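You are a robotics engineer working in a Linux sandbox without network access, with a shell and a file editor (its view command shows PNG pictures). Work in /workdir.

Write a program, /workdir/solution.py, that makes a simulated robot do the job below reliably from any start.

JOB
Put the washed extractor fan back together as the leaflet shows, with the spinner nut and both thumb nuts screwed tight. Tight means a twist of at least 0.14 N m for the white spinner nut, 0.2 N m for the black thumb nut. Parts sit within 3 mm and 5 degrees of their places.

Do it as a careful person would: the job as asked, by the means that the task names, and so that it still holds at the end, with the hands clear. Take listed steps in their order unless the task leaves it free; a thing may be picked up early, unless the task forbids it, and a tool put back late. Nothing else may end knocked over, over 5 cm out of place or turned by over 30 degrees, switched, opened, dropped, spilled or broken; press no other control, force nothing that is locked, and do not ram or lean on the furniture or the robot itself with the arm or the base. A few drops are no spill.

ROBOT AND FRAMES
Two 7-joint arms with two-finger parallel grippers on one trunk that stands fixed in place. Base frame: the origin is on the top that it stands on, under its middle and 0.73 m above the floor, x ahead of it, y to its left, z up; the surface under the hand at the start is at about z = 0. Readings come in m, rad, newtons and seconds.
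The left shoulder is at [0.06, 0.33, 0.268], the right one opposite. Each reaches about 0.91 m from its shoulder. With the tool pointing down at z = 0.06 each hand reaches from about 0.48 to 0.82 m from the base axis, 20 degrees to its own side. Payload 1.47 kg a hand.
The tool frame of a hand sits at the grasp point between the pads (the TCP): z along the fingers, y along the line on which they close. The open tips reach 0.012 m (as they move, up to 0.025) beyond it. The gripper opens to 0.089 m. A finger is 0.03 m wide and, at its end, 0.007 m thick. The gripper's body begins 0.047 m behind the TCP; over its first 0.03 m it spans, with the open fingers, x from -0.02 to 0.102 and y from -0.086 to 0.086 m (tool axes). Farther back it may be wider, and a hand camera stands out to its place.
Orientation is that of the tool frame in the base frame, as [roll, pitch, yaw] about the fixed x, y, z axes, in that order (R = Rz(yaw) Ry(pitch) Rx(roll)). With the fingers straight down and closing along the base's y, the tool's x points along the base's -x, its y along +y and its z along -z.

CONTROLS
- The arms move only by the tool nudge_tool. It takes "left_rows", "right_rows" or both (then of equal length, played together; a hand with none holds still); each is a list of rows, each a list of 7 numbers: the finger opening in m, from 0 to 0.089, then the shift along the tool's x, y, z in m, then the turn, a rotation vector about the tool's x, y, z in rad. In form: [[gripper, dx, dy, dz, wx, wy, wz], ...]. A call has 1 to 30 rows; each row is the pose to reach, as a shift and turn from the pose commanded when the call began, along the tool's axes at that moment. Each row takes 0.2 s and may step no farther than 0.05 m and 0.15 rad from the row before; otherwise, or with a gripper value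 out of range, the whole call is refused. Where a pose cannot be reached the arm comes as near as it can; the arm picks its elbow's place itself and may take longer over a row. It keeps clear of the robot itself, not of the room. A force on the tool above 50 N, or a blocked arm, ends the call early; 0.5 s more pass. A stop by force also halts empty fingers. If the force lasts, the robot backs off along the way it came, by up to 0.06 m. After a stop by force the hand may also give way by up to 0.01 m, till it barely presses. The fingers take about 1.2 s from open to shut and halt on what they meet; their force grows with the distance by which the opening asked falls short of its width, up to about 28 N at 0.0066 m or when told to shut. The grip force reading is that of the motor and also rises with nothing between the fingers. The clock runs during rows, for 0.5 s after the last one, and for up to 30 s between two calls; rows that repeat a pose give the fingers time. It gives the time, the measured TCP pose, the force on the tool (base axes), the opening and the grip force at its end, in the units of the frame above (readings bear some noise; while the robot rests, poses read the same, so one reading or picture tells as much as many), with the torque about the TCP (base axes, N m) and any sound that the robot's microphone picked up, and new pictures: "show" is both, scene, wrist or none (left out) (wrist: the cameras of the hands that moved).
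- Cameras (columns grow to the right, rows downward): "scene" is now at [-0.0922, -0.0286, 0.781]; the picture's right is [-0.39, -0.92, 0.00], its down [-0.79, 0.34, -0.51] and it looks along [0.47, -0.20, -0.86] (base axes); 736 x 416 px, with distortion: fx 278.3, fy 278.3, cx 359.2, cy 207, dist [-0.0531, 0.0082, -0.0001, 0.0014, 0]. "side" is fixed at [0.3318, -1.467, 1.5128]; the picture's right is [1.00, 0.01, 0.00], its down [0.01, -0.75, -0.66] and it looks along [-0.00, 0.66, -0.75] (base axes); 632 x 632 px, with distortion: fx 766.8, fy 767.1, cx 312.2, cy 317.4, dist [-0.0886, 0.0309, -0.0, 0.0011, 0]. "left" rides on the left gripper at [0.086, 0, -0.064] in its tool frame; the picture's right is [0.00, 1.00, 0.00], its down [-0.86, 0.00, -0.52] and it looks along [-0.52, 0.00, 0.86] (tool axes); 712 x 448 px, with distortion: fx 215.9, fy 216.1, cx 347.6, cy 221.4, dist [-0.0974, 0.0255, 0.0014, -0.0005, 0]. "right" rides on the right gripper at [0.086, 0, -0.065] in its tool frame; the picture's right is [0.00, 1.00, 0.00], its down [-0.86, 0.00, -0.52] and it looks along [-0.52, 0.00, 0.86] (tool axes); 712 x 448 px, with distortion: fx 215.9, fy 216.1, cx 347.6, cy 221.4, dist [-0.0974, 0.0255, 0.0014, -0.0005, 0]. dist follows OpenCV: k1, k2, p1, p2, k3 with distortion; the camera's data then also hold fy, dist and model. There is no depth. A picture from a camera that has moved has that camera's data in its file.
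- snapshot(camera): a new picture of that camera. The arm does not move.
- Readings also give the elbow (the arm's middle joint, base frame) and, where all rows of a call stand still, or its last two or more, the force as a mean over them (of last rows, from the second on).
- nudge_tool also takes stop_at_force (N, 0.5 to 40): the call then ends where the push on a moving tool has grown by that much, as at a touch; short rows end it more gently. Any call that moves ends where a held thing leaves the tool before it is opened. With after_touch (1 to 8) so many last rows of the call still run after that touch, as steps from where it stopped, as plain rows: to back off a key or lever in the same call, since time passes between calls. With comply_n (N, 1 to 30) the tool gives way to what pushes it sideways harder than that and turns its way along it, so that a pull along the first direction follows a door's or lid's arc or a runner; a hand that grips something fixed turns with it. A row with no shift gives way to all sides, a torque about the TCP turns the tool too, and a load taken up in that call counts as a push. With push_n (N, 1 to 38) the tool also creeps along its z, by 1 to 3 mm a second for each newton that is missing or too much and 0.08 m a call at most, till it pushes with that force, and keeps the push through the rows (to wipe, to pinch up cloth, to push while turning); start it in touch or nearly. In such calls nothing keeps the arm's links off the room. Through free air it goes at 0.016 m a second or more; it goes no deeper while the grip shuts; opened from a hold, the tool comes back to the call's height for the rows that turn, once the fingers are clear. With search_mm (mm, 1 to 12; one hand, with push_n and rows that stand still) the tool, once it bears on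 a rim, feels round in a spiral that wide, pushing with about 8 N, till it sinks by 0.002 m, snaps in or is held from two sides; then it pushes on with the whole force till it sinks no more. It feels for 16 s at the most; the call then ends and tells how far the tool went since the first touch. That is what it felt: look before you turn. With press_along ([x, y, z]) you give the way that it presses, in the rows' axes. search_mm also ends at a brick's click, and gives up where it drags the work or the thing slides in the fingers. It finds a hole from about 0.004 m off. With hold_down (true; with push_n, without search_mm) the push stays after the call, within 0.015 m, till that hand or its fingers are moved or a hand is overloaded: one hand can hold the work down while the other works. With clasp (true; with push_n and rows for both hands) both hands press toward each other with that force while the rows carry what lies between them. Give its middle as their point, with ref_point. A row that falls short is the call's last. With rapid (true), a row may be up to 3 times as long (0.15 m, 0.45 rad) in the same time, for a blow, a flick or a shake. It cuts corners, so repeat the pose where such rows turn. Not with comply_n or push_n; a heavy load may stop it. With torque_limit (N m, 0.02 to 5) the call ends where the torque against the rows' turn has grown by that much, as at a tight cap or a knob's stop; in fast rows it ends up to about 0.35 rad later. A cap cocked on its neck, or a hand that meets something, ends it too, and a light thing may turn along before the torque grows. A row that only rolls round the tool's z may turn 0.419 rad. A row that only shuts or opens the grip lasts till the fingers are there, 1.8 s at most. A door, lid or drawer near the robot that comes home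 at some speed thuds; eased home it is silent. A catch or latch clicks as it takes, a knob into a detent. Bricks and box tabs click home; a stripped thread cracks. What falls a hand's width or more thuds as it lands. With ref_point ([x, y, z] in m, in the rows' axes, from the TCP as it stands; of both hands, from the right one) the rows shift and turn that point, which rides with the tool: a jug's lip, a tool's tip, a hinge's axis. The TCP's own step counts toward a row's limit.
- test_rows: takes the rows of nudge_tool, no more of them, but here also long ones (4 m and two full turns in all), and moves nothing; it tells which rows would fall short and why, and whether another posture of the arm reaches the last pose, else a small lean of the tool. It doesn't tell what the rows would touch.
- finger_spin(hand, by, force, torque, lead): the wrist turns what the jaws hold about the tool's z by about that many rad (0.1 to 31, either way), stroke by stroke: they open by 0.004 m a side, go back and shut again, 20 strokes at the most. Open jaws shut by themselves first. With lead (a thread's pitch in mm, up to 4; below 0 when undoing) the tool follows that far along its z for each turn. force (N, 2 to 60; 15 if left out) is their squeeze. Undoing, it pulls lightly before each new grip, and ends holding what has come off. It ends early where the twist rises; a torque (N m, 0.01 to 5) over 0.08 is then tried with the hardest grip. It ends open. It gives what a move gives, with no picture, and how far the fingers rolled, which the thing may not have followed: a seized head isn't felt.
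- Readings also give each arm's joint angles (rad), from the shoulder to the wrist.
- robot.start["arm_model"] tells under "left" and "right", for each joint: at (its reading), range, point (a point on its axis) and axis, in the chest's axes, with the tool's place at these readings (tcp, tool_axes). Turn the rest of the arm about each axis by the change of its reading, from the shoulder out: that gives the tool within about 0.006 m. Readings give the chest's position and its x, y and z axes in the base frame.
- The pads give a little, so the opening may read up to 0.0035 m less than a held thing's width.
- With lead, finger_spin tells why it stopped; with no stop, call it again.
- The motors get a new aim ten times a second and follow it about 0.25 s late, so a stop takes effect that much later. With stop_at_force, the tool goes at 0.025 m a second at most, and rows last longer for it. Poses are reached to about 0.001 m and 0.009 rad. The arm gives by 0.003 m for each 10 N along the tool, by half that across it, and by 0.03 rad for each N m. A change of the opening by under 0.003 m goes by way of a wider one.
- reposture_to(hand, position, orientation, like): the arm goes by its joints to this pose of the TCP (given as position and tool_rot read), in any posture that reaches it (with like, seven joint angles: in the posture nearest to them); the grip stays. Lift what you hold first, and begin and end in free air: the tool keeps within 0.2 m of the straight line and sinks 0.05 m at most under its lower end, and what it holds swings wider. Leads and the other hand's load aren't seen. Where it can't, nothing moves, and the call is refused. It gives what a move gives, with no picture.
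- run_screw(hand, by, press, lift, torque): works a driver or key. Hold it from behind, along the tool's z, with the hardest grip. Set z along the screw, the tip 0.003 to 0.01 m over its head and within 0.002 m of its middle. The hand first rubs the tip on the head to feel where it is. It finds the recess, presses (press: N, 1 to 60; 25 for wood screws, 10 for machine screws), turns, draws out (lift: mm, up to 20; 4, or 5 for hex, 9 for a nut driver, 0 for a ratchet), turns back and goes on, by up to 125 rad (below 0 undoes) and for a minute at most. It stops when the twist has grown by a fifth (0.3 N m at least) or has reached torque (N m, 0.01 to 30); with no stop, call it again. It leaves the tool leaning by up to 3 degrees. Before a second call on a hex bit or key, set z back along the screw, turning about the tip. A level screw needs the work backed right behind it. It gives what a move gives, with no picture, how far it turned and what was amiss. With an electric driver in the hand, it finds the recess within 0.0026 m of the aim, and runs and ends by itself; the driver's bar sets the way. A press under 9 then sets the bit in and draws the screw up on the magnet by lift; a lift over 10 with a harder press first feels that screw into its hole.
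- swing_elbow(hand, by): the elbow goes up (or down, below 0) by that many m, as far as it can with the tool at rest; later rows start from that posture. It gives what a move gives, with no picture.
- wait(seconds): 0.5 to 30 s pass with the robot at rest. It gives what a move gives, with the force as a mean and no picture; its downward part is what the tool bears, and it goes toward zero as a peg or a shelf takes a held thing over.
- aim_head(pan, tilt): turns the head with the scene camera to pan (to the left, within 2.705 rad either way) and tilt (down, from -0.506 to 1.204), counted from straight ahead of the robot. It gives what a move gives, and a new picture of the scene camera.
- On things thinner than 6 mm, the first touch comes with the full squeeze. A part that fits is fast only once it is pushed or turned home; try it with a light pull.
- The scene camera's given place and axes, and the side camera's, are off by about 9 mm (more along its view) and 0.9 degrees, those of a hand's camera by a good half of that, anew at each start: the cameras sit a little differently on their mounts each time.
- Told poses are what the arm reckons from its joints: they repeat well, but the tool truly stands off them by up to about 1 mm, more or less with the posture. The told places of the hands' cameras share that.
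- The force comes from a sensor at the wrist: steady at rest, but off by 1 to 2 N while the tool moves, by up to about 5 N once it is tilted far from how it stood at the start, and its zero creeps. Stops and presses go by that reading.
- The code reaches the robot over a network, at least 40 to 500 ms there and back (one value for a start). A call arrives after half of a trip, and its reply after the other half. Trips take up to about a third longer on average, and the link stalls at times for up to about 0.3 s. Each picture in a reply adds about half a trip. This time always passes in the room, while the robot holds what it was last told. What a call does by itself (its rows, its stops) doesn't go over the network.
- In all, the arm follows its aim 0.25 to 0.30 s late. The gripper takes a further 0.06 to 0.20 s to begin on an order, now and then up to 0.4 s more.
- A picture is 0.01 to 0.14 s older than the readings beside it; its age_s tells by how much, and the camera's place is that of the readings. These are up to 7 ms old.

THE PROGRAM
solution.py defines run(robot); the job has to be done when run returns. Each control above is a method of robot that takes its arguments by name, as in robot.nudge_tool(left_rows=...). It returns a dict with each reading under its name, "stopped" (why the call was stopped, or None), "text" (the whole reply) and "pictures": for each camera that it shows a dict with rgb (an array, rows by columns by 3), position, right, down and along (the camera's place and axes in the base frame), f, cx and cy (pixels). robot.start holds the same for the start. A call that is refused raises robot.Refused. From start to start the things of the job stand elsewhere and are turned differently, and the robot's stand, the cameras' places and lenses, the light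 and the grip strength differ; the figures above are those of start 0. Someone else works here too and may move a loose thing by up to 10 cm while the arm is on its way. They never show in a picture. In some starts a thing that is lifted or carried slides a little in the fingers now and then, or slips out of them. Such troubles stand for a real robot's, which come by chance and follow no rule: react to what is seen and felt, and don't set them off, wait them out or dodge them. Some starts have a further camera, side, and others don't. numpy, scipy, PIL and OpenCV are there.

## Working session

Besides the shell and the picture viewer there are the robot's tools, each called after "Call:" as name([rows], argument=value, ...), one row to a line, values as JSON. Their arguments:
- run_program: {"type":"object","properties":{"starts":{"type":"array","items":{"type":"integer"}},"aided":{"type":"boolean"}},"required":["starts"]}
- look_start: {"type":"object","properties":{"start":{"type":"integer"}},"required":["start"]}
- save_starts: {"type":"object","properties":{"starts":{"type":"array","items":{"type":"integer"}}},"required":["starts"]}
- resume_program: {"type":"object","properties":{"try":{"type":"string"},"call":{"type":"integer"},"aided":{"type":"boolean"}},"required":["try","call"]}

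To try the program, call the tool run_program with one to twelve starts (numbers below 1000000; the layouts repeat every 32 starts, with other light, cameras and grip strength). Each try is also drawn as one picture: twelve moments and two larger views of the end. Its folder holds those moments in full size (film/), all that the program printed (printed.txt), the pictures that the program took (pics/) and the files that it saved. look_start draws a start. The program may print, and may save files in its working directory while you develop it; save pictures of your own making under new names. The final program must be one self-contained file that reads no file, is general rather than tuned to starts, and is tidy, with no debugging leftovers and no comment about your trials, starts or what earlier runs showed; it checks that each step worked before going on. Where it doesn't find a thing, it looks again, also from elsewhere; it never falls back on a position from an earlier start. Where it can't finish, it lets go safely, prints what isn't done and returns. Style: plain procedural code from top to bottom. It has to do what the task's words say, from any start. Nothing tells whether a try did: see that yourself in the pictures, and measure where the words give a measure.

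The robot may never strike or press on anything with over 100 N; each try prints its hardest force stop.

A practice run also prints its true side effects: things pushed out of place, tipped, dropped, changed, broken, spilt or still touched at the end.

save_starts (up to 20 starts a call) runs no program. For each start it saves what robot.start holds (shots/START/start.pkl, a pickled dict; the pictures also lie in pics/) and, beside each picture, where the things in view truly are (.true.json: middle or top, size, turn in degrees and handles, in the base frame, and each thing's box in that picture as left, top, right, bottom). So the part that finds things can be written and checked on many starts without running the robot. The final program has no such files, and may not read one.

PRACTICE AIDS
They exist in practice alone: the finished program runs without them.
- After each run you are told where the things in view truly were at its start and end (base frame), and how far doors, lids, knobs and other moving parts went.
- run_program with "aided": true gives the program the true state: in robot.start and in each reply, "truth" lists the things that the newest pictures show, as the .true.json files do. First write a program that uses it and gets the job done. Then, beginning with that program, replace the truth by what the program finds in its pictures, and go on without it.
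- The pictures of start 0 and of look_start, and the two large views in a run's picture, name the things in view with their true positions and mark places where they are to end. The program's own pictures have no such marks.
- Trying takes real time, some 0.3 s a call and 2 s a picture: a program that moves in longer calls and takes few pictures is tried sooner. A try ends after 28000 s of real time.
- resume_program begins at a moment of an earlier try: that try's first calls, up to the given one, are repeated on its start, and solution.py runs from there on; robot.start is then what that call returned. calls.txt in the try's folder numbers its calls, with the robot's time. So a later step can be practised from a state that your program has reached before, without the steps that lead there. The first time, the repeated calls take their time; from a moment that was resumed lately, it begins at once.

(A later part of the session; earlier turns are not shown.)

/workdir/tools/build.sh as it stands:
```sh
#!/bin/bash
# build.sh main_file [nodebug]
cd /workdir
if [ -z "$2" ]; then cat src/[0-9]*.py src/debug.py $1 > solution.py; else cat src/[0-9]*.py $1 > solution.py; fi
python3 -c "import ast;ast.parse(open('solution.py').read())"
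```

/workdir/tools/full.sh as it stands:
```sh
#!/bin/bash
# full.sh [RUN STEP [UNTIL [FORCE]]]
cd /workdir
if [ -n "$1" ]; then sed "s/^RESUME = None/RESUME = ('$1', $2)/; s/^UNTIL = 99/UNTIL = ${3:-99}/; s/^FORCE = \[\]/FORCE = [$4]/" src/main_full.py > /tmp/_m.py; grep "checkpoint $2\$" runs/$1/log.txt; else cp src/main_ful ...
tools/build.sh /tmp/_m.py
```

View /workdir/runs/034_start95/film.png

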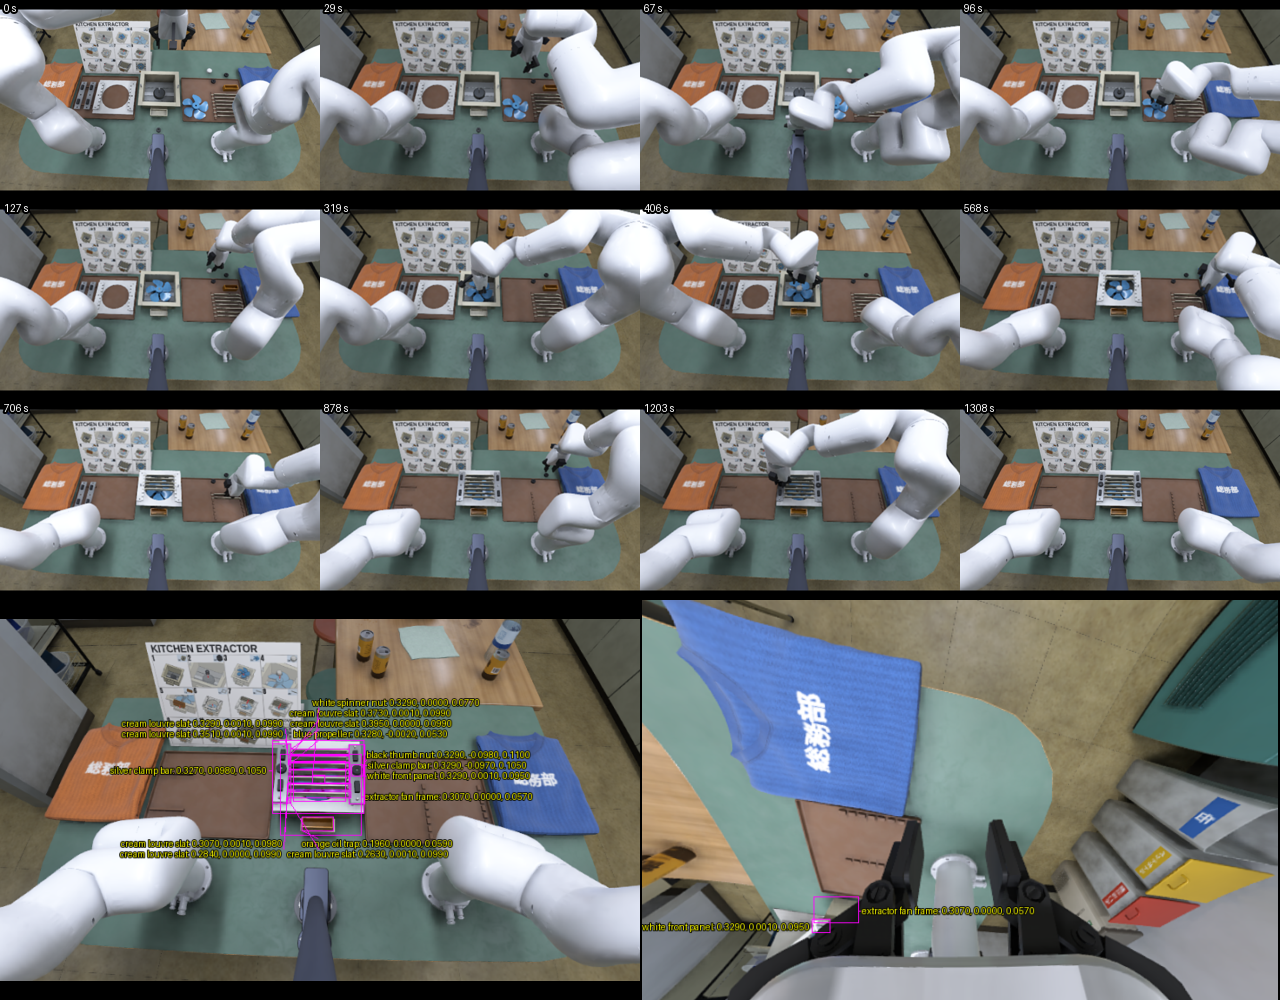

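```bash
cd /workdir && cat tools/t_inhand.py tools/off.py; grep -n "in hand" runs/033_start*/log.txt | grep -B0 -A0 "gap 0.00[12]" | head -20 | cut -c1-220; nproc
```

```text
exec(open('/workdir/tools/off.py').read())
import re,time
def tr(*a): return ''
def gap_of(h): return 0
def dbg(*a): global last; last=a
SL="slat"
rng=np.random.default_rng(0)
names=sys.argv[1].split(',')
for run in sys.argv[2:]:
    V=load_run(run); print(run)
    for l in open(f'/workdir/runs/{run}/log.txt'):
        m=re.match(r'\[\d+ c\d+ v(\d+)\]\s+in hand.*nominal \[([^\]]*)\] truth (.*) gap',l)
        if not m: continue
        v=V[int(m[1])]; MOUNT[v['hand']]=v['mount']; part=PARTS[v['tag']]
        if not any(n in part.name for n in names): continue
        n=np.array(m[2].split(),float); P=upright(*n[:3]/1000,np.radians(n[3]))
        held=np.linalg.inv(v['tool'])@P
        s0,_=in_hand(v,part,held); out=f"{m[1]} {v['tag']} {last[1]} {last[2]} {last[3]} {last[4:7] if part.name==SL else str()} |"
        pivot=np.linalg.inv(s0) @ shift(z=TIP - 0.005)
        for k in range(3):
            d=from_step([rng.uniform(-.011,.011),0,rng.uniform(-.003,.003)*(part.turns==2),0,rng.uniform(-.13,.13)*(part.turns==2),0])
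            s,_=in_hand(v,part,s0@pivot@d@np.linalg.inv(pivot)); out+=f" {mm6(np.linalg.inv(s0@pivot)@s@pivot)[[0,2,4]]} {last[2]} {last[3]}"
        print(out)
import glob,json,pickle,numpy as np,cv2,sys,os
np.set_printoptions(suppress=True,linewidth=200)
exec(''.join(open(f).read() for f in sorted(glob.glob('/workdir/src/[0-9]*.py'))))
def dbg(*a): print(*a)
def mm6(T): return np.round(as_step(T)*[1000,1000,1000,57.3,57.3,57.3],1)
def mm(T): return np.round(np.r_[T[:3,3]*1000,np.degrees(yaw_of(T))],1)
def load_run(d):
    d=sorted(glob.glob(f'/workdir/runs/{d}*'))[0]
    V=pickle.load(open(d+'/views.pkl','rb'))
    fs=[f for f in sorted(glob.glob(d+'/pics/*.json'),key=lambda f:int(os.path.basename(f).split('_')[0])) if ('left' in f or 'right' in f) and 'true' not in f]
    J=[(f,json.load(open(f))) for f in fs]
    k=0
    for v in V:
        while not(v['hand'] in os.path.basename(J[k][0]) and np.allclose(J[k][1]['position'],v['told'][:3,3],atol=2e-5)): k+=1
        v['file']=J[k][0].replace('.json','.png'); k+=1
        v['rgb']=cv2.imread(v['file'])[:,:,::-1].copy()
        v['image']=cv2.GaussianBlur(v['rgb'].astype(np.float32),(0,0),0.6)
        MOUNT[v['hand']]=v['mount']
    return V
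def true_things(start):
    th={}
    for f in glob.glob(f'/workdir/shots/{start%32}/pics/*.true.json'):
        for t in json.load(open(f))['things']: th[(t['name'],tuple(t['centre']))]=t
    return list(th.values())
def save(name,rgb): cv2.imwrite(name,np.ascontiguousarray(np.clip(rgb,0,255).astype(np.uint8)[:,:,::-1]))
def tile(ims,cols):
    H=max(i.shape[0] for i in ims);W=max(i.shape[1] for i in ims)
    ims=[cv2.copyMakeBorder(np.clip(i,0,255).astype(np.uint8),0,H-i.shape[0],0,W-i.shape[1],0) for i in ims]
    while len(ims)%cols: ims.append(ims[0]*0)
    return np.vstack([np.hstack(ims[i:i+cols]) for i in range(0,len(ims),cols)])
def draw(v,outline=None,pose=None,sc=1.0,text=None,im=None):
    if im is None: im=cv2.resize(v['rgb'],None,fx=sc,fy=sc,interpolation=cv2.INTER_CUBIC if sc>=1 else cv2.INTER_AREA)
    if outline is not None:
        P=apply(pose,outline[:,:3]); uv=(project(v,P)+.5)*sc-.5; ok=in_sight(v,P)
        for (a,b),o in zip(uv,ok):
            if abs(a)<5000 and abs(b)<5000: cv2.circle(im,(int(round(a)),int(round(b))),0 if sc<2 else 1,(255,0,0) if o else (0,0,255),-1)
    if text is not None: cv2.putText(im,str(text),(3,14),0,0.5,(255,255,0),1)
    return im
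FORCE=[]
def tr(*a): return ""
def tri(obs):
    "obs: [(view,(u,v))]"
    r=least_squares(lambda p: np.concatenate([project(v,p)-np.array(uv) for v,uv in obs]),np.r_[camera_of(obs[0][0])[:2,3],0.0])
    return np.round(r.x*1000,1),np.round(abs(r.fun).max(),1)
def onz(v,uv,z):
    r=least_squares(lambda p: project(v,np.r_[p,z])-np.array(uv),camera_of(v)[:2,3]); return np.round(r.x*1000,1)
runs/033_start104/log.txt:92:[380 c121 v29]   in hand [-1.2 -0.2 -1.  -0.  -4.8  1.1] 0.76 nominal [247.4  48.8  75.5  90. ] truth [([246, 48], [75, 106], 180.0, 0)] gap 0.0027
runs/033_start104/log.txt:102:[397 c130 v30]   in hand [ 0.3 -0.2 -0.1 -0.  -0.5  0.2] 0.76 nominal [247.2  48.9  71.8  90.2] truth [([247, 50], [66, 103], 181.0, 5)] gap 0.0027
--
runs/033_start35/log.txt:91:[341 c115 v29]   in hand [-1.  -1.1  0.7 -0.  -0.2  0.1] 0.66 nominal [ 194.4 -199.5   73.3   89.8] truth [([195, -199], [73, 103], 180.0, 0)] gap 0.0029
--
runs/033_start69/log.txt:106:[442 c125 v29]   in hand [ 2.   1.1 11.4 -0.   0.3  0.2] 0.86 nominal [ 196.2 -199.9   75.6   90. ] truth [([196, -198], [65, 95], 180.0, 0)] gap 0.0028
--
runs/033_start71/log.txt:100:[388 c118 v29]   in hand [-1.9  0.6  0.4  0.   0.2  0.2] 0.76 nominal [ 247.  -200.2   74.4   89.8] truth [([247, -202], [74, 104], 0.0, 0)] gap 0.0028
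--
runs/033_start76/log.txt:262:[412 c162 v46]   in hand [ 3.9 -1.2 -0.8 -0.1 -0.4  1.7] 0.79 nominal [ 195.7 -198.5   74.6   90.1] truth [([195, -198], [69, 105], 0.0, 4)] gap 0.0027
--
runs/033_start78/log.txt:247:[317 c160 v43]   in hand [16.4 -0.2  0.3 -0.  -0.7 -0. ] 0.77 nominal [ 196.3 -200.7   74.8   89.8] truth [([196, -202], [75, 105], 180.0, 0)] gap 0.0028
runs/033_start78/log.txt:257:[352 c169 v44]   in hand [8.7 0.4 0.5 0.  1.7 0. ] 0.69 nominal [ 195.7 -201.8   74.5   89.9] truth [([196, -219], [74, 105], 180.0, 1)] gap 0.0028
runs/033_start78/log.txt:283:[406 c194 v47]   in hand [-1.8 -0.3 -0.3  0.  -0.8  0.3] 0.72 nominal [ 195.7 -202.3   74.9   90. ] truth [([195, -203], [75, 105], 180.0, 0)] gap 0.0028
--
runs/033_start82/log.txt:80:[334 c104 v27]   in hand [-1.9 -0.1 -0.5  0.  -0.7  0.3] 0.72 nominal [ 196.1 -201.    74.4   90.1] truth [([196, -202], [74, 105], 0.0, 0)] gap 0.0028
--
runs/033_start83/log.txt:99:[377 c113 v29]   in hand [ 0.8 -0.4 -0.5 -0.  -0.4  0.4] 0.79 nominal [196.7 100.1  74.7  90.1] truth [([196, 100], [74, 105], 0.0, 0)] gap 0.0027
--
runs/033_start84/log.txt:128:[413 c163 v37]   in hand [-1.9 -0.7 -0.9 -0.1 -1.6  1. ] 0.72 nominal [195.9  -1.3  73.9  90.1] truth [([196, -3], [70, 104], 180.0, 3)] gap 0.0028
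2
```

```bash
cd /workdir && time python3 tools/t_inhand.py trap 033_start78 033_start104 033_start69 033_start76 033_start82 033_start35 2>&1 | cut -c1-250
```

```text
033_start78
Traceback (most recent call last):
  File "/workdir/tools/t_inhand.py", line 18, in <module>
    s0,_=in_hand(v,part,held); out=f"{m[1]} {v['tag']} {last[1]} {last[2]} {last[3]} {last[4:7] if part.name==SL else str()} |"
    ^^^^
ValueError: too many values to unpack (expected 2)
real	0m5.299s
user	0m4.595s
sys	0m0.580s
```

```bash
cd /workdir && sed -i 's/s0,_=in_hand/s0=in_hand/; s/s,_=in_hand/s=in_hand/' tools/t_inhand.py && time python3 tools/t_inhand.py trap 033_start78 033_start104 033_start69 033_start76 033_start82 033_start35 2>&1 | cut -c1-250
```

```text
033_start78
43 oil trap [-1.  -0.7 -1.6 -0.  -4.3  0.5] 0.59 nominal  | [ 0.3 -0.4 -0.2] 0.59 nominal [-1.7  1.9  4.3] 0.52 nominal [ 0.1 -0.1 -0. ] 0.55 nominal
44 oil trap [-0.1  0.2  0.2 -0.  -0.1  0.6] 0.44 nominal  | [ 9.6  1.9 -7.4] 0.38 nominal [ 7.9 -2.8  3.4] 0.42 nominal [-17.7  -2.3  -3.3] 0.59 nominal
47 oil trap [-1.7 -0.4 -0.3  0.  -0.8  0.4] 0.62 nominal  | [ 1.4 -0.9 -4. ] 0.62 nominal [-0.5  1.   0.5] 0.59 nominal [0.  0.1 0.1] 0.59 nominal
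033_start104
29 oil trap [-2.7  0.1 -0.2  0.  -0.1  0.2] 0.69 nominal  | [ 1.2 -0.5 -4.2] 0.72 nominal [ 1.6 -0.9 -4.5] 0.72 nominal [ 1.3 -0.6 -4.3] 0.72 nominal
30 oil trap [ 0.3 -0.2 -0.3  0.  -0.1  0.2] 0.76 nominal  | [-2.5  2.3  5.4] 0.72 nominal [ 0. -0. -0.] 0.76 nominal [ 0.3 -0.4 -0.3] 0.72 nominal
033_start69
29 oil trap [ 2.   1.  11.3  0.   0.3  0.2] 0.79 nominal  | [ 0.1 -0.   0. ] 0.71 nominal [-0.3  0.4  0.1] 0.83 nominal [ 3.2 -1.3 -5.4] 0.83 nominal
033_start76
46 oil trap [ 3.9 -1.1 -0.7 -0.1 -0.4  1.7] 0.79 nominal  | [ 0.2 -0.2 -0.2] 0.79 nominal [ 0.3 -0.4 -0.1] 0.79 nominal [ 0.3 -0.4 -0.2] 0.79 nominal
033_start82
27 oil trap [-2.  -0.1 -0.6 -0.  -0.4  0.3] 0.72 nominal  | [ 0.1 -0.2 -0.1] 0.72 nominal [-1.3  2.8 -2.1] 0.69 nominal [ 0.1 -0.1 -0. ] 0.72 nominal
033_start35
29 oil trap [-0.5 -1.5 -0.   0.  -0.7  0. ] 0.59 nominal  | [-0.9  2.1 -2.1] 0.62 nominal [-0.7  1.   0.5] 0.59 nominal [ 0.1 -0.2 -0.1] 0.59 nominal
real	1m29.764s
user	1m27.960s
sys	0m1.437s
```

```bash
cd /workdir && tools/full.sh && rm -rf src_035 && cp -r src src_035 && grep -n "^RESUME\|^UNTIL\|^NOSPIN" solution.py
```

```text
1433:RESUME = None   # DEV
1434:UNTIL = 99   # DEV
1435:NOSPIN = False   # DEV
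```

Call:
run_program(starts=[76,78,71,82,115,102,113,122,101,72,61,116], aided=true)

```text
start 76: the program ran to its end; ended at 1352 s after 824 calls; force stops 0; side effects: none; picture: runs/035_start76/film.png
truly, at the start (base frame, m): extractor fan frame middle [0.307, -0.2, 0.057], turned -90.0 degrees; black shaft collar middle [0.114, -0.248, 0.006], turned -130.0 degrees; blue propeller middle [0.266, -0.415, 0.017], turned -90.0 degrees; orange oil trap middle [0.065, -0.527, 0.015], turned 75.0 degrees; white front panel middle [0.308, 0.054, 0.015], turned -90.0 degrees; cream louvre slat middle [0.202, -0.59, 0.014], turned -90.0 degrees; cream louvre slat middle [0.224, -0.59, 0.014], turned -90.0 degrees; cream louvre slat middle [0.246, -0.59, 0.014], turned -90.0 degrees; cream louvre slat middle [0.268, -0.59, 0.014], turned -90.0 degrees; cream louvre slat middle [0.29, -0.59, 0.014], turned -90.0 degrees; cream louvre slat middle [0.312, -0.59, 0.014], turned -90.0 degrees; cream louvre slat middle [0.334, -0.59, 0.014], turned -90.0 degrees; silver clamp bar middle [0.308, 0.259, 0.02], turned -90.0 degrees; silver clamp bar middle [0.308, 0.203, 0.02], turned -90.0 degrees; white spinner nut middle [0.407, -0.614, 0.014], turned -59.0 degrees; black thumb nut middle [0.367, -0.492, 0.012], turned 16.0 degrees
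truly, at the end (base frame, m): extractor fan frame middle [0.306, -0.199, 0.057], turned -90.0 degrees; black shaft collar middle [0.114, -0.248, 0.006], turned -130.0 degrees; blue propeller middle [0.33, -0.2, 0.041], turned -90.0 degrees; orange oil trap middle [0.194, -0.199, 0.059], turned -90.0 degrees; white front panel middle [0.328, -0.199, 0.095], turned -91.0 degrees; cream louvre slat middle [0.328, -0.199, 0.099], turned -91.0 degrees; cream louvre slat middle [0.394, -0.2, 0.099], turned -91.0 degrees; cream louvre slat middle [0.35, -0.199, 0.099], turned -91.0 degrees; cream louvre slat middle [0.372, -0.199, 0.099], turned -91.0 degrees; cream louvre slat middle [0.262, -0.198, 0.099], turned -91.0 degrees; cream louvre slat middle [0.306, -0.198, 0.099], turned -91.0 degrees; cream louvre slat middle [0.284, -0.198, 0.099], turned -91.0 degrees; silver clamp bar middle [0.326, -0.298, 0.105], turned -91.0 degrees; silver clamp bar middle [0.329, -0.102, 0.105], turned -91.0 degrees; white spinner nut middle [0.328, -0.199, 0.077], turned 143.0 degrees; black thumb nut middle [0.328, -0.101, 0.11], turned 135.0 degrees
no hold is within reach; trying again
no hold is within reach; trying again
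no hold is within reach; trying again
no hold is within reach; trying again
no hold is within reach; trying again
no hold is within reach; trying again
no hold is within reach; trying again
no hold is within reach; trying again
no hold is within reach; trying again
no hold is within reach; trying again
no hold is within reach; trying again
no hold is within reach; trying again
no hold is within reach; trying again
no hold is within reach; trying again
no hold is within reach; trying again
no hold is within reach; trying again
no hold is within reach; trying again
no hold is within reach; trying again
no hold is within reach; trying again
no hold is within reach; trying again
SKIPPED the collar is not in place
The fan is put together and its three nuts are tight.

start 78: the program ran to its end; ended at 1245 s after 717 calls; force stops 0; side effects: none; picture: runs/035_start78/film.png
truly, at the start (base frame, m): extractor fan frame middle [0.307, -0.2, 0.057], turned -90.0 degrees; black shaft collar middle [0.403, -0.37, 0.01], turned -90.0 degrees; blue propeller middle [0.266, -0.415, 0.017], turned -90.0 degrees; orange oil trap middle [0.405, -0.625, 0.019], turned -90.0 degrees; white front panel middle [0.303, 0.059, 0.015], turned -91.0 degrees; cream louvre slat middle [0.202, -0.59, 0.014], turned -90.0 degrees; cream louvre slat middle [0.224, -0.59, 0.014], turned -90.0 degrees; cream louvre slat middle [0.246, -0.59, 0.014], turned -90.0 degrees; cream louvre slat middle [0.268, -0.59, 0.014], turned -90.0 degrees; cream louvre slat middle [0.29, -0.59, 0.014], turned -90.0 degrees; cream louvre slat middle [0.312, -0.59, 0.014], turned -90.0 degrees; cream louvre slat middle [0.334, -0.59, 0.014], turned -90.0 degrees; silver clamp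 bar middle [0.306, 0.264, 0.02], turned -91.0 degrees; silver clamp bar middle [0.305, 0.208, 0.02], turned -91.0 degrees; white spinner nut middle [0.134, -0.396, 0.01], turned -145.0 degrees; black thumb nut middle [0.151, -0.492, 0.008], turned -63.0 degrees
truly, at the end (base frame, m): extractor fan frame middle [0.307, -0.2, 0.057], turned -90.0 degrees; black shaft collar middle [0.329, -0.2, 0.034], turned 0.0 degrees; blue propeller middle [0.329, -0.198, 0.053], turned 0.0 degrees; orange oil trap middle [0.195, -0.2, 0.059], turned 90.0 degrees; white front panel middle [0.329, -0.2, 0.095], turned -89.0 degrees; cream louvre slat middle [0.395, -0.2, 0.099], turned -89.0 degrees; cream louvre slat middle [0.373, -0.2, 0.099], turned -89.0 degrees; cream louvre slat middle [0.329, -0.2, 0.099], turned -90.0 degrees; cream louvre slat middle [0.307, -0.2, 0.099], turned -89.0 degrees; cream louvre slat middle [0.351, -0.2, 0.099], turned -90.0 degrees; cream louvre slat middle [0.263, -0.2, 0.099], turned -89.0 degrees; cream louvre slat middle [0.285, -0.201, 0.099], turned -89.0 degrees; silver clamp bar middle [0.328, -0.102, 0.105], turned -89.0 degrees; silver clamp bar middle [0.33, -0.299, 0.105], turned -89.0 degrees; white spinner nut middle [0.329, -0.2, 0.077], turned -21.0 degrees; black thumb nut middle [0.329, -0.102, 0.11], turned -58.0 degrees
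the right hand was stopped on its way (stopped in row 19 (right hand): the arm was blocked (arm near the robot's body); the commanded pose is now the measured one); trying again
the right hand was stopped on its way (stopped in row 17 (right hand): the arm was blocked (arm near the robot's body); the commanded pose is now the measured one); trying again
the right hand was stopped on its way (stopped in row 19 (right hand): the arm was blocked (arm near the robot's body); the commanded pose is now the measured one); trying again
the right hand was stopped on its way (stopped in row 15 (right hand): the arm was blocked (arm near the robot's body); the commanded pose is now the measured one); trying again
the right hand was stopped on its way (stopped in row 19 (right hand): the arm was blocked (arm near the robot's body); the commanded pose is now the measured one); trying again
The fan is put together and its three nuts are tight.

start 71: the program ran to its end; ended at 1272 s after 671 calls; force stops 0; side effects: none; picture: runs/035_start71/film.png
truly, at the start (base frame, m): extractor fan frame middle [0.357, -0.2, 0.057], turned -90.0 degrees; black shaft collar middle [0.453, -0.571, 0.01], turned 124.0 degrees; blue propeller middle [0.316, -0.415, 0.017], turned -90.0 degrees; orange oil trap middle [0.541, -0.645, 0.015], turned -154.0 degrees; white front panel middle [0.358, 0.054, 0.015], turned -90.0 degrees; cream louvre slat middle [0.252, -0.59, 0.014], turned -90.0 degrees; cream louvre slat middle [0.274, -0.59, 0.014], turned -90.0 degrees; cream louvre slat middle [0.296, -0.59, 0.014], turned -90.0 degrees; cream louvre slat middle [0.318, -0.59, 0.014], turned -90.0 degrees; cream louvre slat middle [0.34, -0.59, 0.014], turned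 -90.0 degrees; cream louvre slat middle [0.362, -0.59, 0.014], turned -90.0 degrees; cream louvre slat middle [0.384, -0.59, 0.014], turned -90.0 degrees; silver clamp bar middle [0.358, 0.259, 0.02], turned -90.0 degrees; silver clamp bar middle [0.249, 0.204, 0.021], turned -89.0 degrees; white spinner nut middle [0.442, -0.438, 0.014], turned -128.0 degrees; black thumb nut middle [0.564, -0.509, 0.008], turned -99.0 degrees
truly, at the end (base frame, m): extractor fan frame middle [0.357, -0.2, 0.057], turned -90.0 degrees; black shaft collar middle [0.379, -0.2, 0.034], turned -58.0 degrees; blue propeller middle [0.38, -0.197, 0.053], turned 0.0 degrees; orange oil trap middle [0.245, -0.199, 0.059], turned -90.0 degrees; white front panel middle [0.379, -0.199, 0.095], turned -90.0 degrees; cream louvre slat middle [0.402, -0.199, 0.099], turned -91.0 degrees; cream louvre slat middle [0.357, -0.198, 0.099], turned -91.0 degrees; cream louvre slat middle [0.336, -0.198, 0.099], turned -91.0 degrees; cream louvre slat middle [0.445, -0.199, 0.099], turned -90.0 degrees; cream louvre slat middle [0.424, -0.199, 0.099], turned -91.0 degrees; cream louvre slat middle [0.38, -0.199, 0.099], turned -91.0 degrees; cream louvre slat middle [0.314, -0.198, 0.099], turned -91.0 degrees; silver clamp bar middle [0.379, -0.298, 0.105], turned -90.0 degrees; silver clamp bar middle [0.38, -0.101, 0.105], turned -90.0 degrees; white spinner nut middle [0.379, -0.2, 0.077], turned -4.0 degrees; black thumb nut middle [0.379, -0.298, 0.11], turned -22.0 degrees
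the slat does not go into its place; trying again
the slat does not go into its place; trying again
the thumb nut is no longer where it was; trying again
The fan is put together and its three nuts are tight.

start 82: the program ran to its end; ended at 1210 s after 671 calls; force stops 0; side effects: none; picture: runs/035_start82/film.png
truly, at the start (base frame, m): extractor fan frame middle [0.307, -0.2, 0.057], turned -90.0 degrees; black shaft collar middle [0.367, -0.353, 0.01], turned -123.0 degrees; blue propeller middle [0.266, -0.415, 0.017], turned -90.0 degrees; orange oil trap middle [0.404, -0.542, 0.019], turned 80.0 degrees; white front panel middle [0.308, 0.054, 0.015], turned -90.0 degrees; cream louvre slat middle [0.202, -0.59, 0.014], turned -90.0 degrees; cream louvre slat middle [0.224, -0.59, 0.014], turned -90.0 degrees; cream louvre slat middle [0.246, -0.59, 0.014], turned -90.0 degrees; cream louvre slat middle [0.268, -0.59, 0.014], turned -90.0 degrees; cream louvre slat middle [0.29, -0.59, 0.014], turned -90.0 degrees; cream louvre slat middle [0.312, -0.59, 0.014], turned -90.0 degrees; cream louvre slat middle [0.334, -0.59, 0.014], turned -90.0 degrees; silver clamp bar middle [0.308, 0.259, 0.02], turned -90.0 degrees; silver clamp bar middle [0.308, 0.203, 0.02], turned -90.0 degrees; white spinner nut middle [0.403, -0.425, 0.014], turned -90.0 degrees; black thumb nut middle [0.069, -0.508, 0.008], turned -28.0 degrees
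truly, at the end (base frame, m): extractor fan frame middle [0.307, -0.2, 0.057], turned -90.0 degrees; black shaft collar middle [0.329, -0.2, 0.034], turned -32.0 degrees; blue propeller middle [0.33, -0.198, 0.053], turned -23.0 degrees; orange oil trap middle [0.196, -0.201, 0.059], turned -91.0 degrees; white front panel middle [0.33, -0.201, 0.095], turned -90.0 degrees; cream louvre slat middle [0.286, -0.2, 0.099], turned -90.0 degrees; cream louvre slat middle [0.396, -0.201, 0.099], turned -90.0 degrees; cream louvre slat middle [0.352, -0.201, 0.099], turned -90.0 degrees; cream louvre slat middle [0.33, -0.201, 0.099], turned -90.0 degrees; cream louvre slat middle [0.374, -0.201, 0.099], turned -90.0 degrees; cream louvre slat middle [0.307, -0.201, 0.099], turned -90.0 degrees; cream louvre slat middle [0.264, -0.2, 0.099], turned -90.0 degrees; silver clamp bar middle [0.329, -0.104, 0.105], turned -90.0 degrees; silver clamp bar middle [0.329, -0.3, 0.105], turned -90.0 degrees; white spinner nut middle [0.329, -0.2, 0.077], turned 48.0 degrees; black thumb nut middle [0.329, -0.298, 0.11], turned 39.0 degrees
the panel slipped out of the fingers; trying again
The fan is put together and its three nuts are tight.

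start 115: the program ran to its end; ended at 1258 s after 676 calls; force stops 0; side effects: none; picture: runs/035_start115/film.png
truly, at the start (base frame, m): extractor fan frame middle [0.307, 0.1, 0.057], turned -90.0 degrees; black shaft collar middle [0.398, -0.049, 0.01], turned 53.0 degrees; blue propeller middle [0.266, -0.115, 0.017], turned -90.0 degrees; orange oil trap middle [0.391, -0.284, 0.019], turned 131.0 degrees; white front panel middle [0.308, 0.354, 0.015], turned -90.0 degrees; cream louvre slat middle [0.202, -0.29, 0.014], turned -90.0 degrees; cream louvre slat middle [0.224, -0.29, 0.014], turned -90.0 degrees; cream louvre slat middle [0.246, -0.29, 0.014], turned -90.0 degrees; cream louvre slat middle [0.268, -0.29, 0.014], turned -90.0 degrees; cream louvre slat middle [0.29, -0.29, 0.014], turned -90.0 degrees; cream louvre slat middle [0.312, -0.29, 0.014], turned -90.0 degrees; cream louvre slat middle [0.334, -0.29, 0.014], turned -90.0 degrees; silver clamp bar middle [0.308, 0.559, 0.02], turned -90.0 degrees; silver clamp bar middle [0.308, 0.503, 0.02], turned -90.0 degrees; white spinner nut middle [0.52, -0.334, 0.01], turned -63.0 degrees; black thumb nut middle [0.084, -0.222, 0.008], turned -121.0 degrees
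truly, at the end (base frame, m): extractor fan frame middle [0.308, 0.1, 0.057], turned -90.0 degrees; black shaft collar middle [0.33, 0.1, 0.034], turned 144.0 degrees; blue propeller middle [0.332, 0.101, 0.053], turned -75.0 degrees; orange oil trap middle [0.195, 0.101, 0.059], turned -90.0 degrees; white front panel middle [0.329, 0.099, 0.095], turned -90.0 degrees; cream louvre slat middle [0.307, 0.098, 0.099], turned -90.0 degrees; cream louvre slat middle [0.329, 0.098, 0.099], turned -90.0 degrees; cream louvre slat middle [0.399, 0.097, 0.103], turned -92.0 degrees; cream louvre slat middle [0.374, 0.099, 0.099], turned -90.0 degrees; cream louvre slat middle [0.263, 0.099, 0.099], turned -90.0 degrees; cream louvre slat middle [0.351, 0.099, 0.099], turned -90.0 degrees; cream louvre slat middle [0.285, 0.099, 0.099], turned -90.0 degrees; silver clamp bar middle [0.328, 0.197, 0.11], turned 90.0 degrees; silver clamp bar middle [0.33, 0.001, 0.105], turned 90.0 degrees; white spinner nut middle [0.329, 0.1, 0.077], turned 45.0 degrees; black thumb nut middle [0.329, 0.002, 0.11], turned -125.0 degrees
the slat does not go into its place; trying again
the slat does not go into its place; trying again
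SKIPPED the thumb nut has jammed above its seat
The fan is put together and its three nuts are tight.

start 102: the program ran to its end; ended at 1358 s after 640 calls; force stops 0; side effects: none; picture: runs/035_start102/film.png
truly, at the start (base frame, m): extractor fan frame middle [0.307, -0.2, 0.057], turned -90.0 degrees; black shaft collar middle [0.386, -0.48, 0.01], turned -167.0 degrees; blue propeller middle [0.266, -0.415, 0.017], turned -90.0 degrees; orange oil trap middle [0.526, -0.562, 0.015], turned 101.0 degrees; white front panel middle [0.303, 0.059, 0.015], turned -91.0 degrees; cream louvre slat middle [0.202, -0.59, 0.014], turned -90.0 degrees; cream louvre slat middle [0.224, -0.59, 0.014], turned -90.0 degrees; cream louvre slat middle [0.246, -0.59, 0.014], turned -90.0 degrees; cream louvre slat middle [0.268, -0.59, 0.014], turned -90.0 degrees; cream louvre slat middle [0.29, -0.59, 0.014], turned -90.0 degrees; cream louvre slat middle [0.312, -0.59, 0.014], turned -90.0 degrees; cream louvre slat middle [0.334, -0.59, 0.014], turned -90.0 degrees; silver clamp bar middle [0.307, 0.264, 0.02], turned -91.0 degrees; silver clamp bar middle [0.306, 0.208, 0.02], turned -91.0 degrees; white spinner nut middle [0.133, -0.523, 0.01], turned -15.0 degrees; black thumb nut middle [0.118, -0.224, 0.008], turned -134.0 degrees
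truly, at the end (base frame, m): extractor fan frame middle [0.308, -0.2, 0.057], turned -90.0 degrees; black shaft collar middle [0.329, -0.199, 0.034], turned -111.0 degrees; blue propeller middle [0.331, -0.197, 0.053], turned -29.0 degrees; orange oil trap middle [0.196, -0.199, 0.059], turned -90.0 degrees; white front panel middle [0.329, -0.2, 0.095], turned -89.0 degrees; cream louvre slat middle [0.329, -0.2, 0.099], turned -89.0 degrees; cream louvre slat middle [0.307, -0.2, 0.099], turned -89.0 degrees; cream louvre slat middle [0.263, -0.201, 0.099], turned -89.0 degrees; cream louvre slat middle [0.351, -0.2, 0.099], turned -89.0 degrees; cream louvre slat middle [0.373, -0.199, 0.099], turned -89.0 degrees; cream louvre slat middle [0.395, -0.199, 0.099], turned -89.0 degrees; cream louvre slat middle [0.285, -0.2, 0.099], turned -89.0 degrees; silver clamp bar middle [0.329, -0.103, 0.105], turned -89.0 degrees; silver clamp bar middle [0.33, -0.299, 0.105], turned -89.0 degrees; white spinner nut middle [0.329, -0.2, 0.077], turned -22.0 degrees; black thumb nut middle [0.329, -0.102, 0.11], turned -157.0 degrees
The fan is put together and its three nuts are tight.

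start 113: the program ran to its end; ended at 1230 s after 701 calls; force stops 0; side effects: none; picture: runs/035_start113/film.png
truly, at the start (base frame, m): extractor fan frame middle [0.307, -0.2, 0.057], turned -90.0 degrees; black shaft collar middle [0.144, -0.224, 0.006], turned 3.0 degrees; blue propeller middle [0.266, -0.415, 0.017], turned -90.0 degrees; orange oil trap middle [0.13, -0.601, 0.015], turned 89.0 degrees; white front panel middle [0.308, 0.054, 0.015], turned -90.0 degrees; cream louvre slat middle [0.202, -0.59, 0.014], turned -90.0 degrees; cream louvre slat middle [0.224, -0.59, 0.014], turned -90.0 degrees; cream louvre slat middle [0.246, -0.59, 0.014], turned -90.0 degrees; cream louvre slat middle [0.268, -0.59, 0.014], turned -90.0 degrees; cream louvre slat middle [0.29, -0.59, 0.014], turned -90.0 degrees; cream louvre slat middle [0.312, -0.59, 0.014], turned -90.0 degrees; cream louvre slat middle [0.334, -0.59, 0.014], turned -90.0 degrees; silver clamp bar middle [0.308, 0.259, 0.02], turned -90.0 degrees; silver clamp bar middle [0.308, 0.203, 0.02], turned -90.0 degrees; white spinner nut middle [0.518, -0.532, 0.01], turned 173.0 degrees; black thumb nut middle [0.406, -0.653, 0.012], turned -124.0 degrees
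truly, at the end (base frame, m): extractor fan frame middle [0.307, -0.198, 0.057], turned -90.0 degrees; black shaft collar middle [0.144, -0.224, 0.006], turned 3.0 degrees; blue propeller middle [0.329, -0.195, 0.041], turned 1.0 degrees; orange oil trap middle [0.197, -0.197, 0.059], turned -90.0 degrees; white front panel middle [0.329, -0.199, 0.095], turned -91.0 degrees; cream louvre slat middle [0.373, -0.199, 0.099], turned -91.0 degrees; cream louvre slat middle [0.395, -0.199, 0.099], turned -91.0 degrees; cream louvre slat middle [0.285, -0.198, 0.099], turned -91.0 degrees; cream louvre slat middle [0.329, -0.199, 0.099], turned -91.0 degrees; cream louvre slat middle [0.351, -0.198, 0.099], turned -91.0 degrees; cream louvre slat middle [0.263, -0.197, 0.099], turned -91.0 degrees; cream louvre slat middle [0.307, -0.198, 0.099], turned -91.0 degrees; silver clamp bar middle [0.329, -0.297, 0.105], turned -91.0 degrees; silver clamp bar middle [0.329, -0.101, 0.105], turned -91.0 degrees; white spinner nut middle [0.329, -0.198, 0.077], turned -82.0 degrees; black thumb nut middle [0.329, -0.296, 0.11], turned -64.0 degrees
no hold is within reach; trying again
no hold is within reach; trying again
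no hold is within reach; trying again
no hold is within reach; trying again
no hold is within reach; trying again
no hold is within reach; trying again
no hold is within reach; trying again
no hold is within reach; trying again
no hold is within reach; trying again
no hold is within reach; trying again
no hold is within reach; trying again
no hold is within reach; trying again
no hold is within reach; trying again
no hold is within reach; trying again
no hold is within reach; trying again
no hold is within reach; trying again
no hold is within reach; trying again
no hold is within reach; trying again
no hold is within reach; trying again
no hold is within reach; trying again
SKIPPED the collar is not in place
the clamp bar slipped out of the fingers; trying again
The fan is put together and its three nuts are tight.

start 122: the program ran to its end; ended at 1236 s after 676 calls; force stops 0; side effects: none; picture: runs/035_start122/film.png
truly, at the start (base frame, m): extractor fan frame middle [0.307, -0.2, 0.057], turned -90.0 degrees; black shaft collar middle [0.109, -0.192, 0.006], turned 11.0 degrees; blue propeller middle [0.266, -0.415, 0.017], turned -90.0 degrees; orange oil trap middle [0.507, -0.635, 0.015], turned -131.0 degrees; white front panel middle [0.308, 0.054, 0.015], turned -90.0 degrees; cream louvre slat middle [0.202, -0.59, 0.014], turned -90.0 degrees; cream louvre slat middle [0.224, -0.59, 0.014], turned -90.0 degrees; cream louvre slat middle [0.246, -0.59, 0.014], turned -90.0 degrees; cream louvre slat middle [0.268, -0.59, 0.014], turned -90.0 degrees; cream louvre slat middle [0.29, -0.59, 0.014], turned -90.0 degrees; cream louvre slat middle [0.312, -0.59, 0.014], turned -90.0 degrees; cream louvre slat middle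 [0.334, -0.59, 0.014], turned -90.0 degrees; silver clamp bar middle [0.308, 0.259, 0.02], turned -90.0 degrees; silver clamp bar middle [0.308, 0.203, 0.02], turned -90.0 degrees; white spinner nut middle [0.006, -0.495, 0.01], turned -6.0 degrees; black thumb nut middle [0.37, -0.512, 0.012], turned 134.0 degrees
truly, at the end (base frame, m): extractor fan frame middle [0.307, -0.201, 0.057], turned -89.0 degrees; black shaft collar middle [0.329, -0.2, 0.034], turned -126.0 degrees; blue propeller middle [0.328, -0.198, 0.053], turned 6.0 degrees; orange oil trap middle [0.196, -0.202, 0.059], turned 91.0 degrees; white front panel middle [0.328, -0.2, 0.095], turned -90.0 degrees; cream louvre slat middle [0.306, -0.2, 0.099], turned -90.0 degrees; cream louvre slat middle [0.35, -0.201, 0.099], turned -90.0 degrees; cream louvre slat middle [0.394, -0.2, 0.099], turned -90.0 degrees; cream louvre slat middle [0.284, -0.2, 0.099], turned -90.0 degrees; cream louvre slat middle [0.328, -0.201, 0.099], turned -90.0 degrees; cream louvre slat middle [0.372, -0.2, 0.099], turned -90.0 degrees; cream louvre slat middle [0.262, -0.2, 0.099], turned -90.0 degrees; silver clamp bar middle [0.328, -0.298, 0.105], turned -90.0 degrees; silver clamp bar middle [0.328, -0.102, 0.105], turned -90.0 degrees; white spinner nut middle [0.328, -0.201, 0.077], turned 129.0 degrees; black thumb nut middle [0.329, -0.299, 0.11], turned 166.0 degrees
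the propeller is no longer where it was; trying again
the oil trap does not go into its place; trying again
The fan is put together and its three nuts are tight.

start 101: the program ran to its end; ended at 1096 s after 613 calls; force stops 0; side effects: none; picture: runs/035_start101/film.png
truly, at the start (base frame, m): extractor fan frame middle [0.307, -0.2, 0.057], turned -90.0 degrees; black shaft collar middle [0.132, -0.458, 0.006], turned -4.0 degrees; blue propeller middle [0.266, -0.415, 0.017], turned -90.0 degrees; orange oil trap middle [0.405, -0.625, 0.019], turned -90.0 degrees; white front panel middle [0.308, 0.054, 0.015], turned -90.0 degrees; cream louvre slat middle [0.202, -0.59, 0.014], turned -90.0 degrees; cream louvre slat middle [0.224, -0.59, 0.014], turned -90.0 degrees; cream louvre slat middle [0.246, -0.59, 0.014], turned -90.0 degrees; cream louvre slat middle [0.268, -0.59, 0.014], turned -90.0 degrees; cream louvre slat middle [0.29, -0.59, 0.014], turned -90.0 degrees; cream louvre slat middle [0.312, -0.59, 0.014], turned -90.0 degrees; cream louvre slat middle [0.334, -0.59, 0.014], turned -90.0 degrees; silver clamp bar middle [0.308, 0.259, 0.02], turned -90.0 degrees; silver clamp bar middle [0.308, 0.203, 0.02], turned -90.0 degrees; white spinner nut middle [0.39, -0.422, 0.014], turned 93.0 degrees; black thumb nut middle [0.51, -0.595, 0.008], turned -51.0 degrees
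truly, at the end (base frame, m): extractor fan frame middle [0.308, -0.2, 0.057], turned -90.0 degrees; black shaft collar middle [0.33, -0.2, 0.034], turned 69.0 degrees; blue propeller middle [0.327, -0.2, 0.053], turned 69.0 degrees; orange oil trap middle [0.196, -0.2, 0.059], turned 91.0 degrees; white front panel middle [0.329, -0.201, 0.095], turned -89.0 degrees; cream louvre slat middle [0.263, -0.201, 0.099], turned -89.0 degrees; cream louvre slat middle [0.351, -0.199, 0.099], turned -90.0 degrees; cream louvre slat middle [0.373, -0.2, 0.099], turned -89.0 degrees; cream louvre slat middle [0.285, -0.2, 0.099], turned -89.0 degrees; cream louvre slat middle [0.395, -0.2, 0.099], turned -89.0 degrees; cream louvre slat middle [0.329, -0.201, 0.099], turned -89.0 degrees; cream louvre slat middle [0.307, -0.2, 0.099], turned -89.0 degrees; silver clamp bar middle [0.329, -0.103, 0.105], turned -90.0 degrees; silver clamp bar middle [0.33, -0.299, 0.105], turned -89.0 degrees; white spinner nut middle [0.329, -0.2, 0.077], turned -142.0 degrees; black thumb nut middle [0.329, -0.298, 0.11], turned 81.0 degrees
the collar is no longer where it was; trying again
the slat does not go into its place; trying again
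The fan is put together and its three nuts are tight.

start 72: the program ran to its end; ended at 1410 s after 655 calls; force stops 0; side effects: none; picture: runs/035_start72/film.png
truly, at the start (base frame, m): extractor fan frame middle [0.357, 0.05, 0.057], turned -90.0 degrees; black shaft collar middle [0.417, -0.4, 0.01], turned -14.0 degrees; blue propeller middle [0.316, -0.165, 0.017], turned -90.0 degrees; orange oil trap middle [0.562, -0.367, 0.015], turned -91.0 degrees; white front panel middle [0.358, 0.304, 0.015], turned -90.0 degrees; cream louvre slat middle [0.252, -0.34, 0.014], turned -90.0 degrees; cream louvre slat middle [0.274, -0.34, 0.014], turned -90.0 degrees; cream louvre slat middle [0.296, -0.34, 0.014], turned -90.0 degrees; cream louvre slat middle [0.318, -0.34, 0.014], turned -90.0 degrees; cream louvre slat middle [0.34, -0.34, 0.014], turned -90.0 degrees; cream louvre slat middle [0.362, -0.34, 0.014], turned -90.0 degrees; cream louvre slat middle [0.384, -0.34, 0.014], turned -90.0 degrees; silver clamp bar middle [0.358, 0.509, 0.02], turned -90.0 degrees; silver clamp bar middle [0.358, 0.453, 0.02], turned -90.0 degrees; white spinner nut middle [0.18, -0.237, 0.01], turned 5.0 degrees; black thumb nut middle [0.463, -0.334, 0.012], turned -34.0 degrees
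truly, at the end (base frame, m): extractor fan frame middle [0.358, 0.05, 0.057], turned -90.0 degrees; black shaft collar middle [0.379, 0.05, 0.034], turned 113.0 degrees; blue propeller middle [0.382, 0.051, 0.053], turned -75.0 degrees; orange oil trap middle [0.246, 0.051, 0.059], turned 90.0 degrees; white front panel middle [0.38, 0.05, 0.095], turned -90.0 degrees; cream louvre slat middle [0.445, 0.051, 0.099], turned -90.0 degrees; cream louvre slat middle [0.424, 0.051, 0.099], turned -90.0 degrees; cream louvre slat middle [0.314, 0.051, 0.099], turned -90.0 degrees; cream louvre slat middle [0.402, 0.051, 0.099], turned -90.0 degrees; cream louvre slat middle [0.38, 0.051, 0.099], turned -90.0 degrees; cream louvre slat middle [0.358, 0.051, 0.099], turned -90.0 degrees; cream louvre slat middle [0.336, 0.051, 0.099], turned -90.0 degrees; silver clamp bar middle [0.38, -0.049, 0.105], turned -90.0 degrees; silver clamp bar middle [0.379, 0.148, 0.105], turned -91.0 degrees; white spinner nut middle [0.379, 0.05, 0.077], turned 37.0 degrees; black thumb nut middle [0.379, 0.148, 0.11], turned -17.0 degrees
the slat does not go into its place; trying again
the slat does not go into its place; trying again
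The fan is put together and its three nuts are tight.

start 61: the program ran to its end; ended at 1190 s after 644 calls; force stops 0; side effects: none; picture: runs/035_start61/film.png
truly, at the start (base frame, m): extractor fan frame middle [0.307, -0.2, 0.057], turned -90.0 degrees; black shaft collar middle [0.365, -0.371, 0.01], turned -76.0 degrees; blue propeller middle [0.266, -0.415, 0.017], turned -90.0 degrees; orange oil trap middle [0.509, -0.651, 0.015], turned -78.0 degrees; white front panel middle [0.308, 0.054, 0.015], turned -90.0 degrees; cream louvre slat middle [0.202, -0.59, 0.014], turned -90.0 degrees; cream louvre slat middle [0.224, -0.59, 0.014], turned -90.0 degrees; cream louvre slat middle [0.246, -0.59, 0.014], turned -90.0 degrees; cream louvre slat middle [0.268, -0.59, 0.014], turned -90.0 degrees; cream louvre slat middle [0.29, -0.59, 0.014], turned -90.0 degrees; cream louvre slat middle [0.312, -0.59, 0.014], turned -90.0 degrees; cream louvre slat middle [0.334, -0.59, 0.014], turned -90.0 degrees; silver clamp bar middle [0.308, 0.259, 0.02], turned -90.0 degrees; silver clamp bar middle [0.308, 0.203, 0.02], turned -90.0 degrees; white spinner nut middle [0.13, -0.465, 0.01], turned 32.0 degrees; black thumb nut middle [0.403, -0.59, 0.012], turned -42.0 degrees
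truly, at the end (base frame, m): extractor fan frame middle [0.307, -0.2, 0.057], turned -90.0 degrees; black shaft collar middle [0.328, -0.2, 0.034], turned 20.0 degrees; blue propeller middle [0.331, -0.2, 0.053], turned -75.0 degrees; orange oil trap middle [0.195, -0.199, 0.059], turned 89.0 degrees; white front panel middle [0.329, -0.201, 0.095], turned -91.0 degrees; cream louvre slat middle [0.264, -0.199, 0.099], turned -91.0 degrees; cream louvre slat middle [0.373, -0.201, 0.099], turned -91.0 degrees; cream louvre slat middle [0.395, -0.201, 0.099], turned -91.0 degrees; cream louvre slat middle [0.286, -0.199, 0.099], turned -91.0 degrees; cream louvre slat middle [0.351, -0.2, 0.099], turned -91.0 degrees; cream louvre slat middle [0.307, -0.2, 0.099], turned -90.0 degrees; cream louvre slat middle [0.329, -0.2, 0.099], turned -91.0 degrees; silver clamp bar middle [0.33, -0.102, 0.105], turned -91.0 degrees; silver clamp bar middle [0.327, -0.299, 0.105], turned -91.0 degrees; white spinner nut middle [0.06, -0.405, 0.01], turned 40.0 degrees; black thumb nut middle [0.328, -0.299, 0.11], turned 131.0 degrees
ain
no hold is within reach; trying again
the right hand was stopped on its way (stopped in row 17 (right hand): the arm was blocked (arm near the robot's body); the commanded pose is now the measured one); trying again
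the right hand was stopped on its way (stopped in row 17 (right hand): the arm was blocked (arm near the robot's body); the commanded pose is now the measured one); trying again
the right hand was stopped on its way (stopped in row 17 (right hand): the arm was blocked (arm near the robot's body); the commanded pose is now the measured one); trying again
the right hand was stopped on its way (stopped in row 17 (right hand): the arm was blocked (arm near the robot's body); the commanded pose is now the measured one); trying again
no hold is within reach; trying again
the right hand was stopped on its way (stopped in row 17 (right hand): the arm was blocked (arm near the robot's body); the commanded pose is now the measured one); trying again
the right hand was stopped on its way (stopped in row 17 (right hand): the arm was blocked (arm near the robot's body); the commanded pose is now the measured one); trying again
no hold is within reach; trying again
no hold is within reach; trying again
the right hand was stopped on its way (stopped in row 17 (right hand): the arm was blocked (arm near the robot's body); the commanded pose is now the measured one); trying again
the right hand was stopped on its way (stopped in row 17 (right hand): the arm was blocked (arm near the robot's body); the commanded pose is now the measured one); trying again
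the right hand was stopped on its way (stopped in row 17 (right hand): the arm was blocked (arm near the robot's body); the commanded pose is now the measured one); trying again
no hold is within reach; trying again
no hold is within reach; trying again
no hold is within reach; trying again
the right hand was stopped on its way (stopped in row 17 (right hand): the arm was blocked (arm near the robot's body); the commanded pose is now the measured one); trying again
the right hand was stopped on its way (stopped in row 17 (right hand): the arm was blocked (arm near the robot's body); the commanded pose is now the measured one); trying again
the right hand was stopped on its way (stopped in row 17 (right hand): the arm was blocked (arm near the robot's body); the commanded pose is now the measured one); trying again
SKIPPED the spinner nut is not in place
The fan is put together and its three nuts are tight.

start 116: the program ran to its end; ended at 1219 s after 681 calls; force stops 0; side effects: none; picture: runs/035_start116/film.png
truly, at the start (base frame, m): extractor fan frame middle [0.307, 0.0, 0.057], turned -90.0 degrees; black shaft collar middle [0.488, -0.416, 0.006], turned -123.0 degrees; blue propeller middle [0.281, -0.206, 0.017], turned 0.0 degrees; orange oil trap middle [0.405, -0.425, 0.019], turned -90.0 degrees; white front panel middle [0.307, 0.255, 0.015], turned -90.0 degrees; cream louvre slat middle [0.202, -0.39, 0.014], turned -90.0 degrees; cream louvre slat middle [0.224, -0.39, 0.014], turned -90.0 degrees; cream louvre slat middle [0.246, -0.39, 0.014], turned -90.0 degrees; cream louvre slat middle [0.268, -0.39, 0.014], turned -90.0 degrees; cream louvre slat middle [0.29, -0.39, 0.014], turned -90.0 degrees; cream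 louvre slat middle [0.312, -0.39, 0.014], turned -90.0 degrees; cream louvre slat middle [0.334, -0.39, 0.014], turned -90.0 degrees; silver clamp bar middle [0.308, 0.46, 0.02], turned -90.0 degrees; silver clamp bar middle [0.308, 0.404, 0.02], turned -90.0 degrees; white spinner nut middle [0.145, -0.147, 0.01], turned 97.0 degrees; black thumb nut middle [0.503, -0.355, 0.008], turned 84.0 degrees
truly, at the end (base frame, m): extractor fan frame middle [0.307, 0.0, 0.057], turned -90.0 degrees; blue propeller middle [0.326, 0.001, 0.053], turned 68.0 degrees; orange oil trap middle [0.196, -0.001, 0.059], turned 91.0 degrees; white front panel middle [0.329, 0.001, 0.095], turned -89.0 degrees; cream louvre slat middle [0.307, 0.0, 0.099], turned -89.0 degrees; cream louvre slat middle [0.395, 0.001, 0.099], turned -89.0 degrees; cream louvre slat middle [0.329, 0.002, 0.099], turned -89.0 degrees; cream louvre slat middle [0.351, 0.001, 0.099], turned -89.0 degrees; cream louvre slat middle [0.373, 0.002, 0.099], turned -89.0 degrees; cream louvre slat middle [0.285, 0.001, 0.099], turned -89.0 degrees; cream louvre slat middle [0.263, 0.0, 0.099], turned -89.0 degrees; silver clamp bar middle [0.328, 0.099, 0.105], turned -89.0 degrees; silver clamp bar middle [0.33, -0.097, 0.105], turned -90.0 degrees; white spinner nut middle [0.176, 0.03, 0.01], turned -169.0 degrees; black thumb nut middle [0.328, 0.098, 0.11], turned 161.0 degrees; black thumb nut middle [0.329, -0.098, 0.11], turned 170.0 degrees
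the spinner nut is no longer where it was; trying again
no hold is within reach; trying again
no hold is within reach; trying again
SKIPPED the spinner nut is not to be found
the slat does not go into its place; trying again
the slat does not go into its place; trying again
the slat does not go into its place; trying again
The fan is put together and its three nuts are tight.
```

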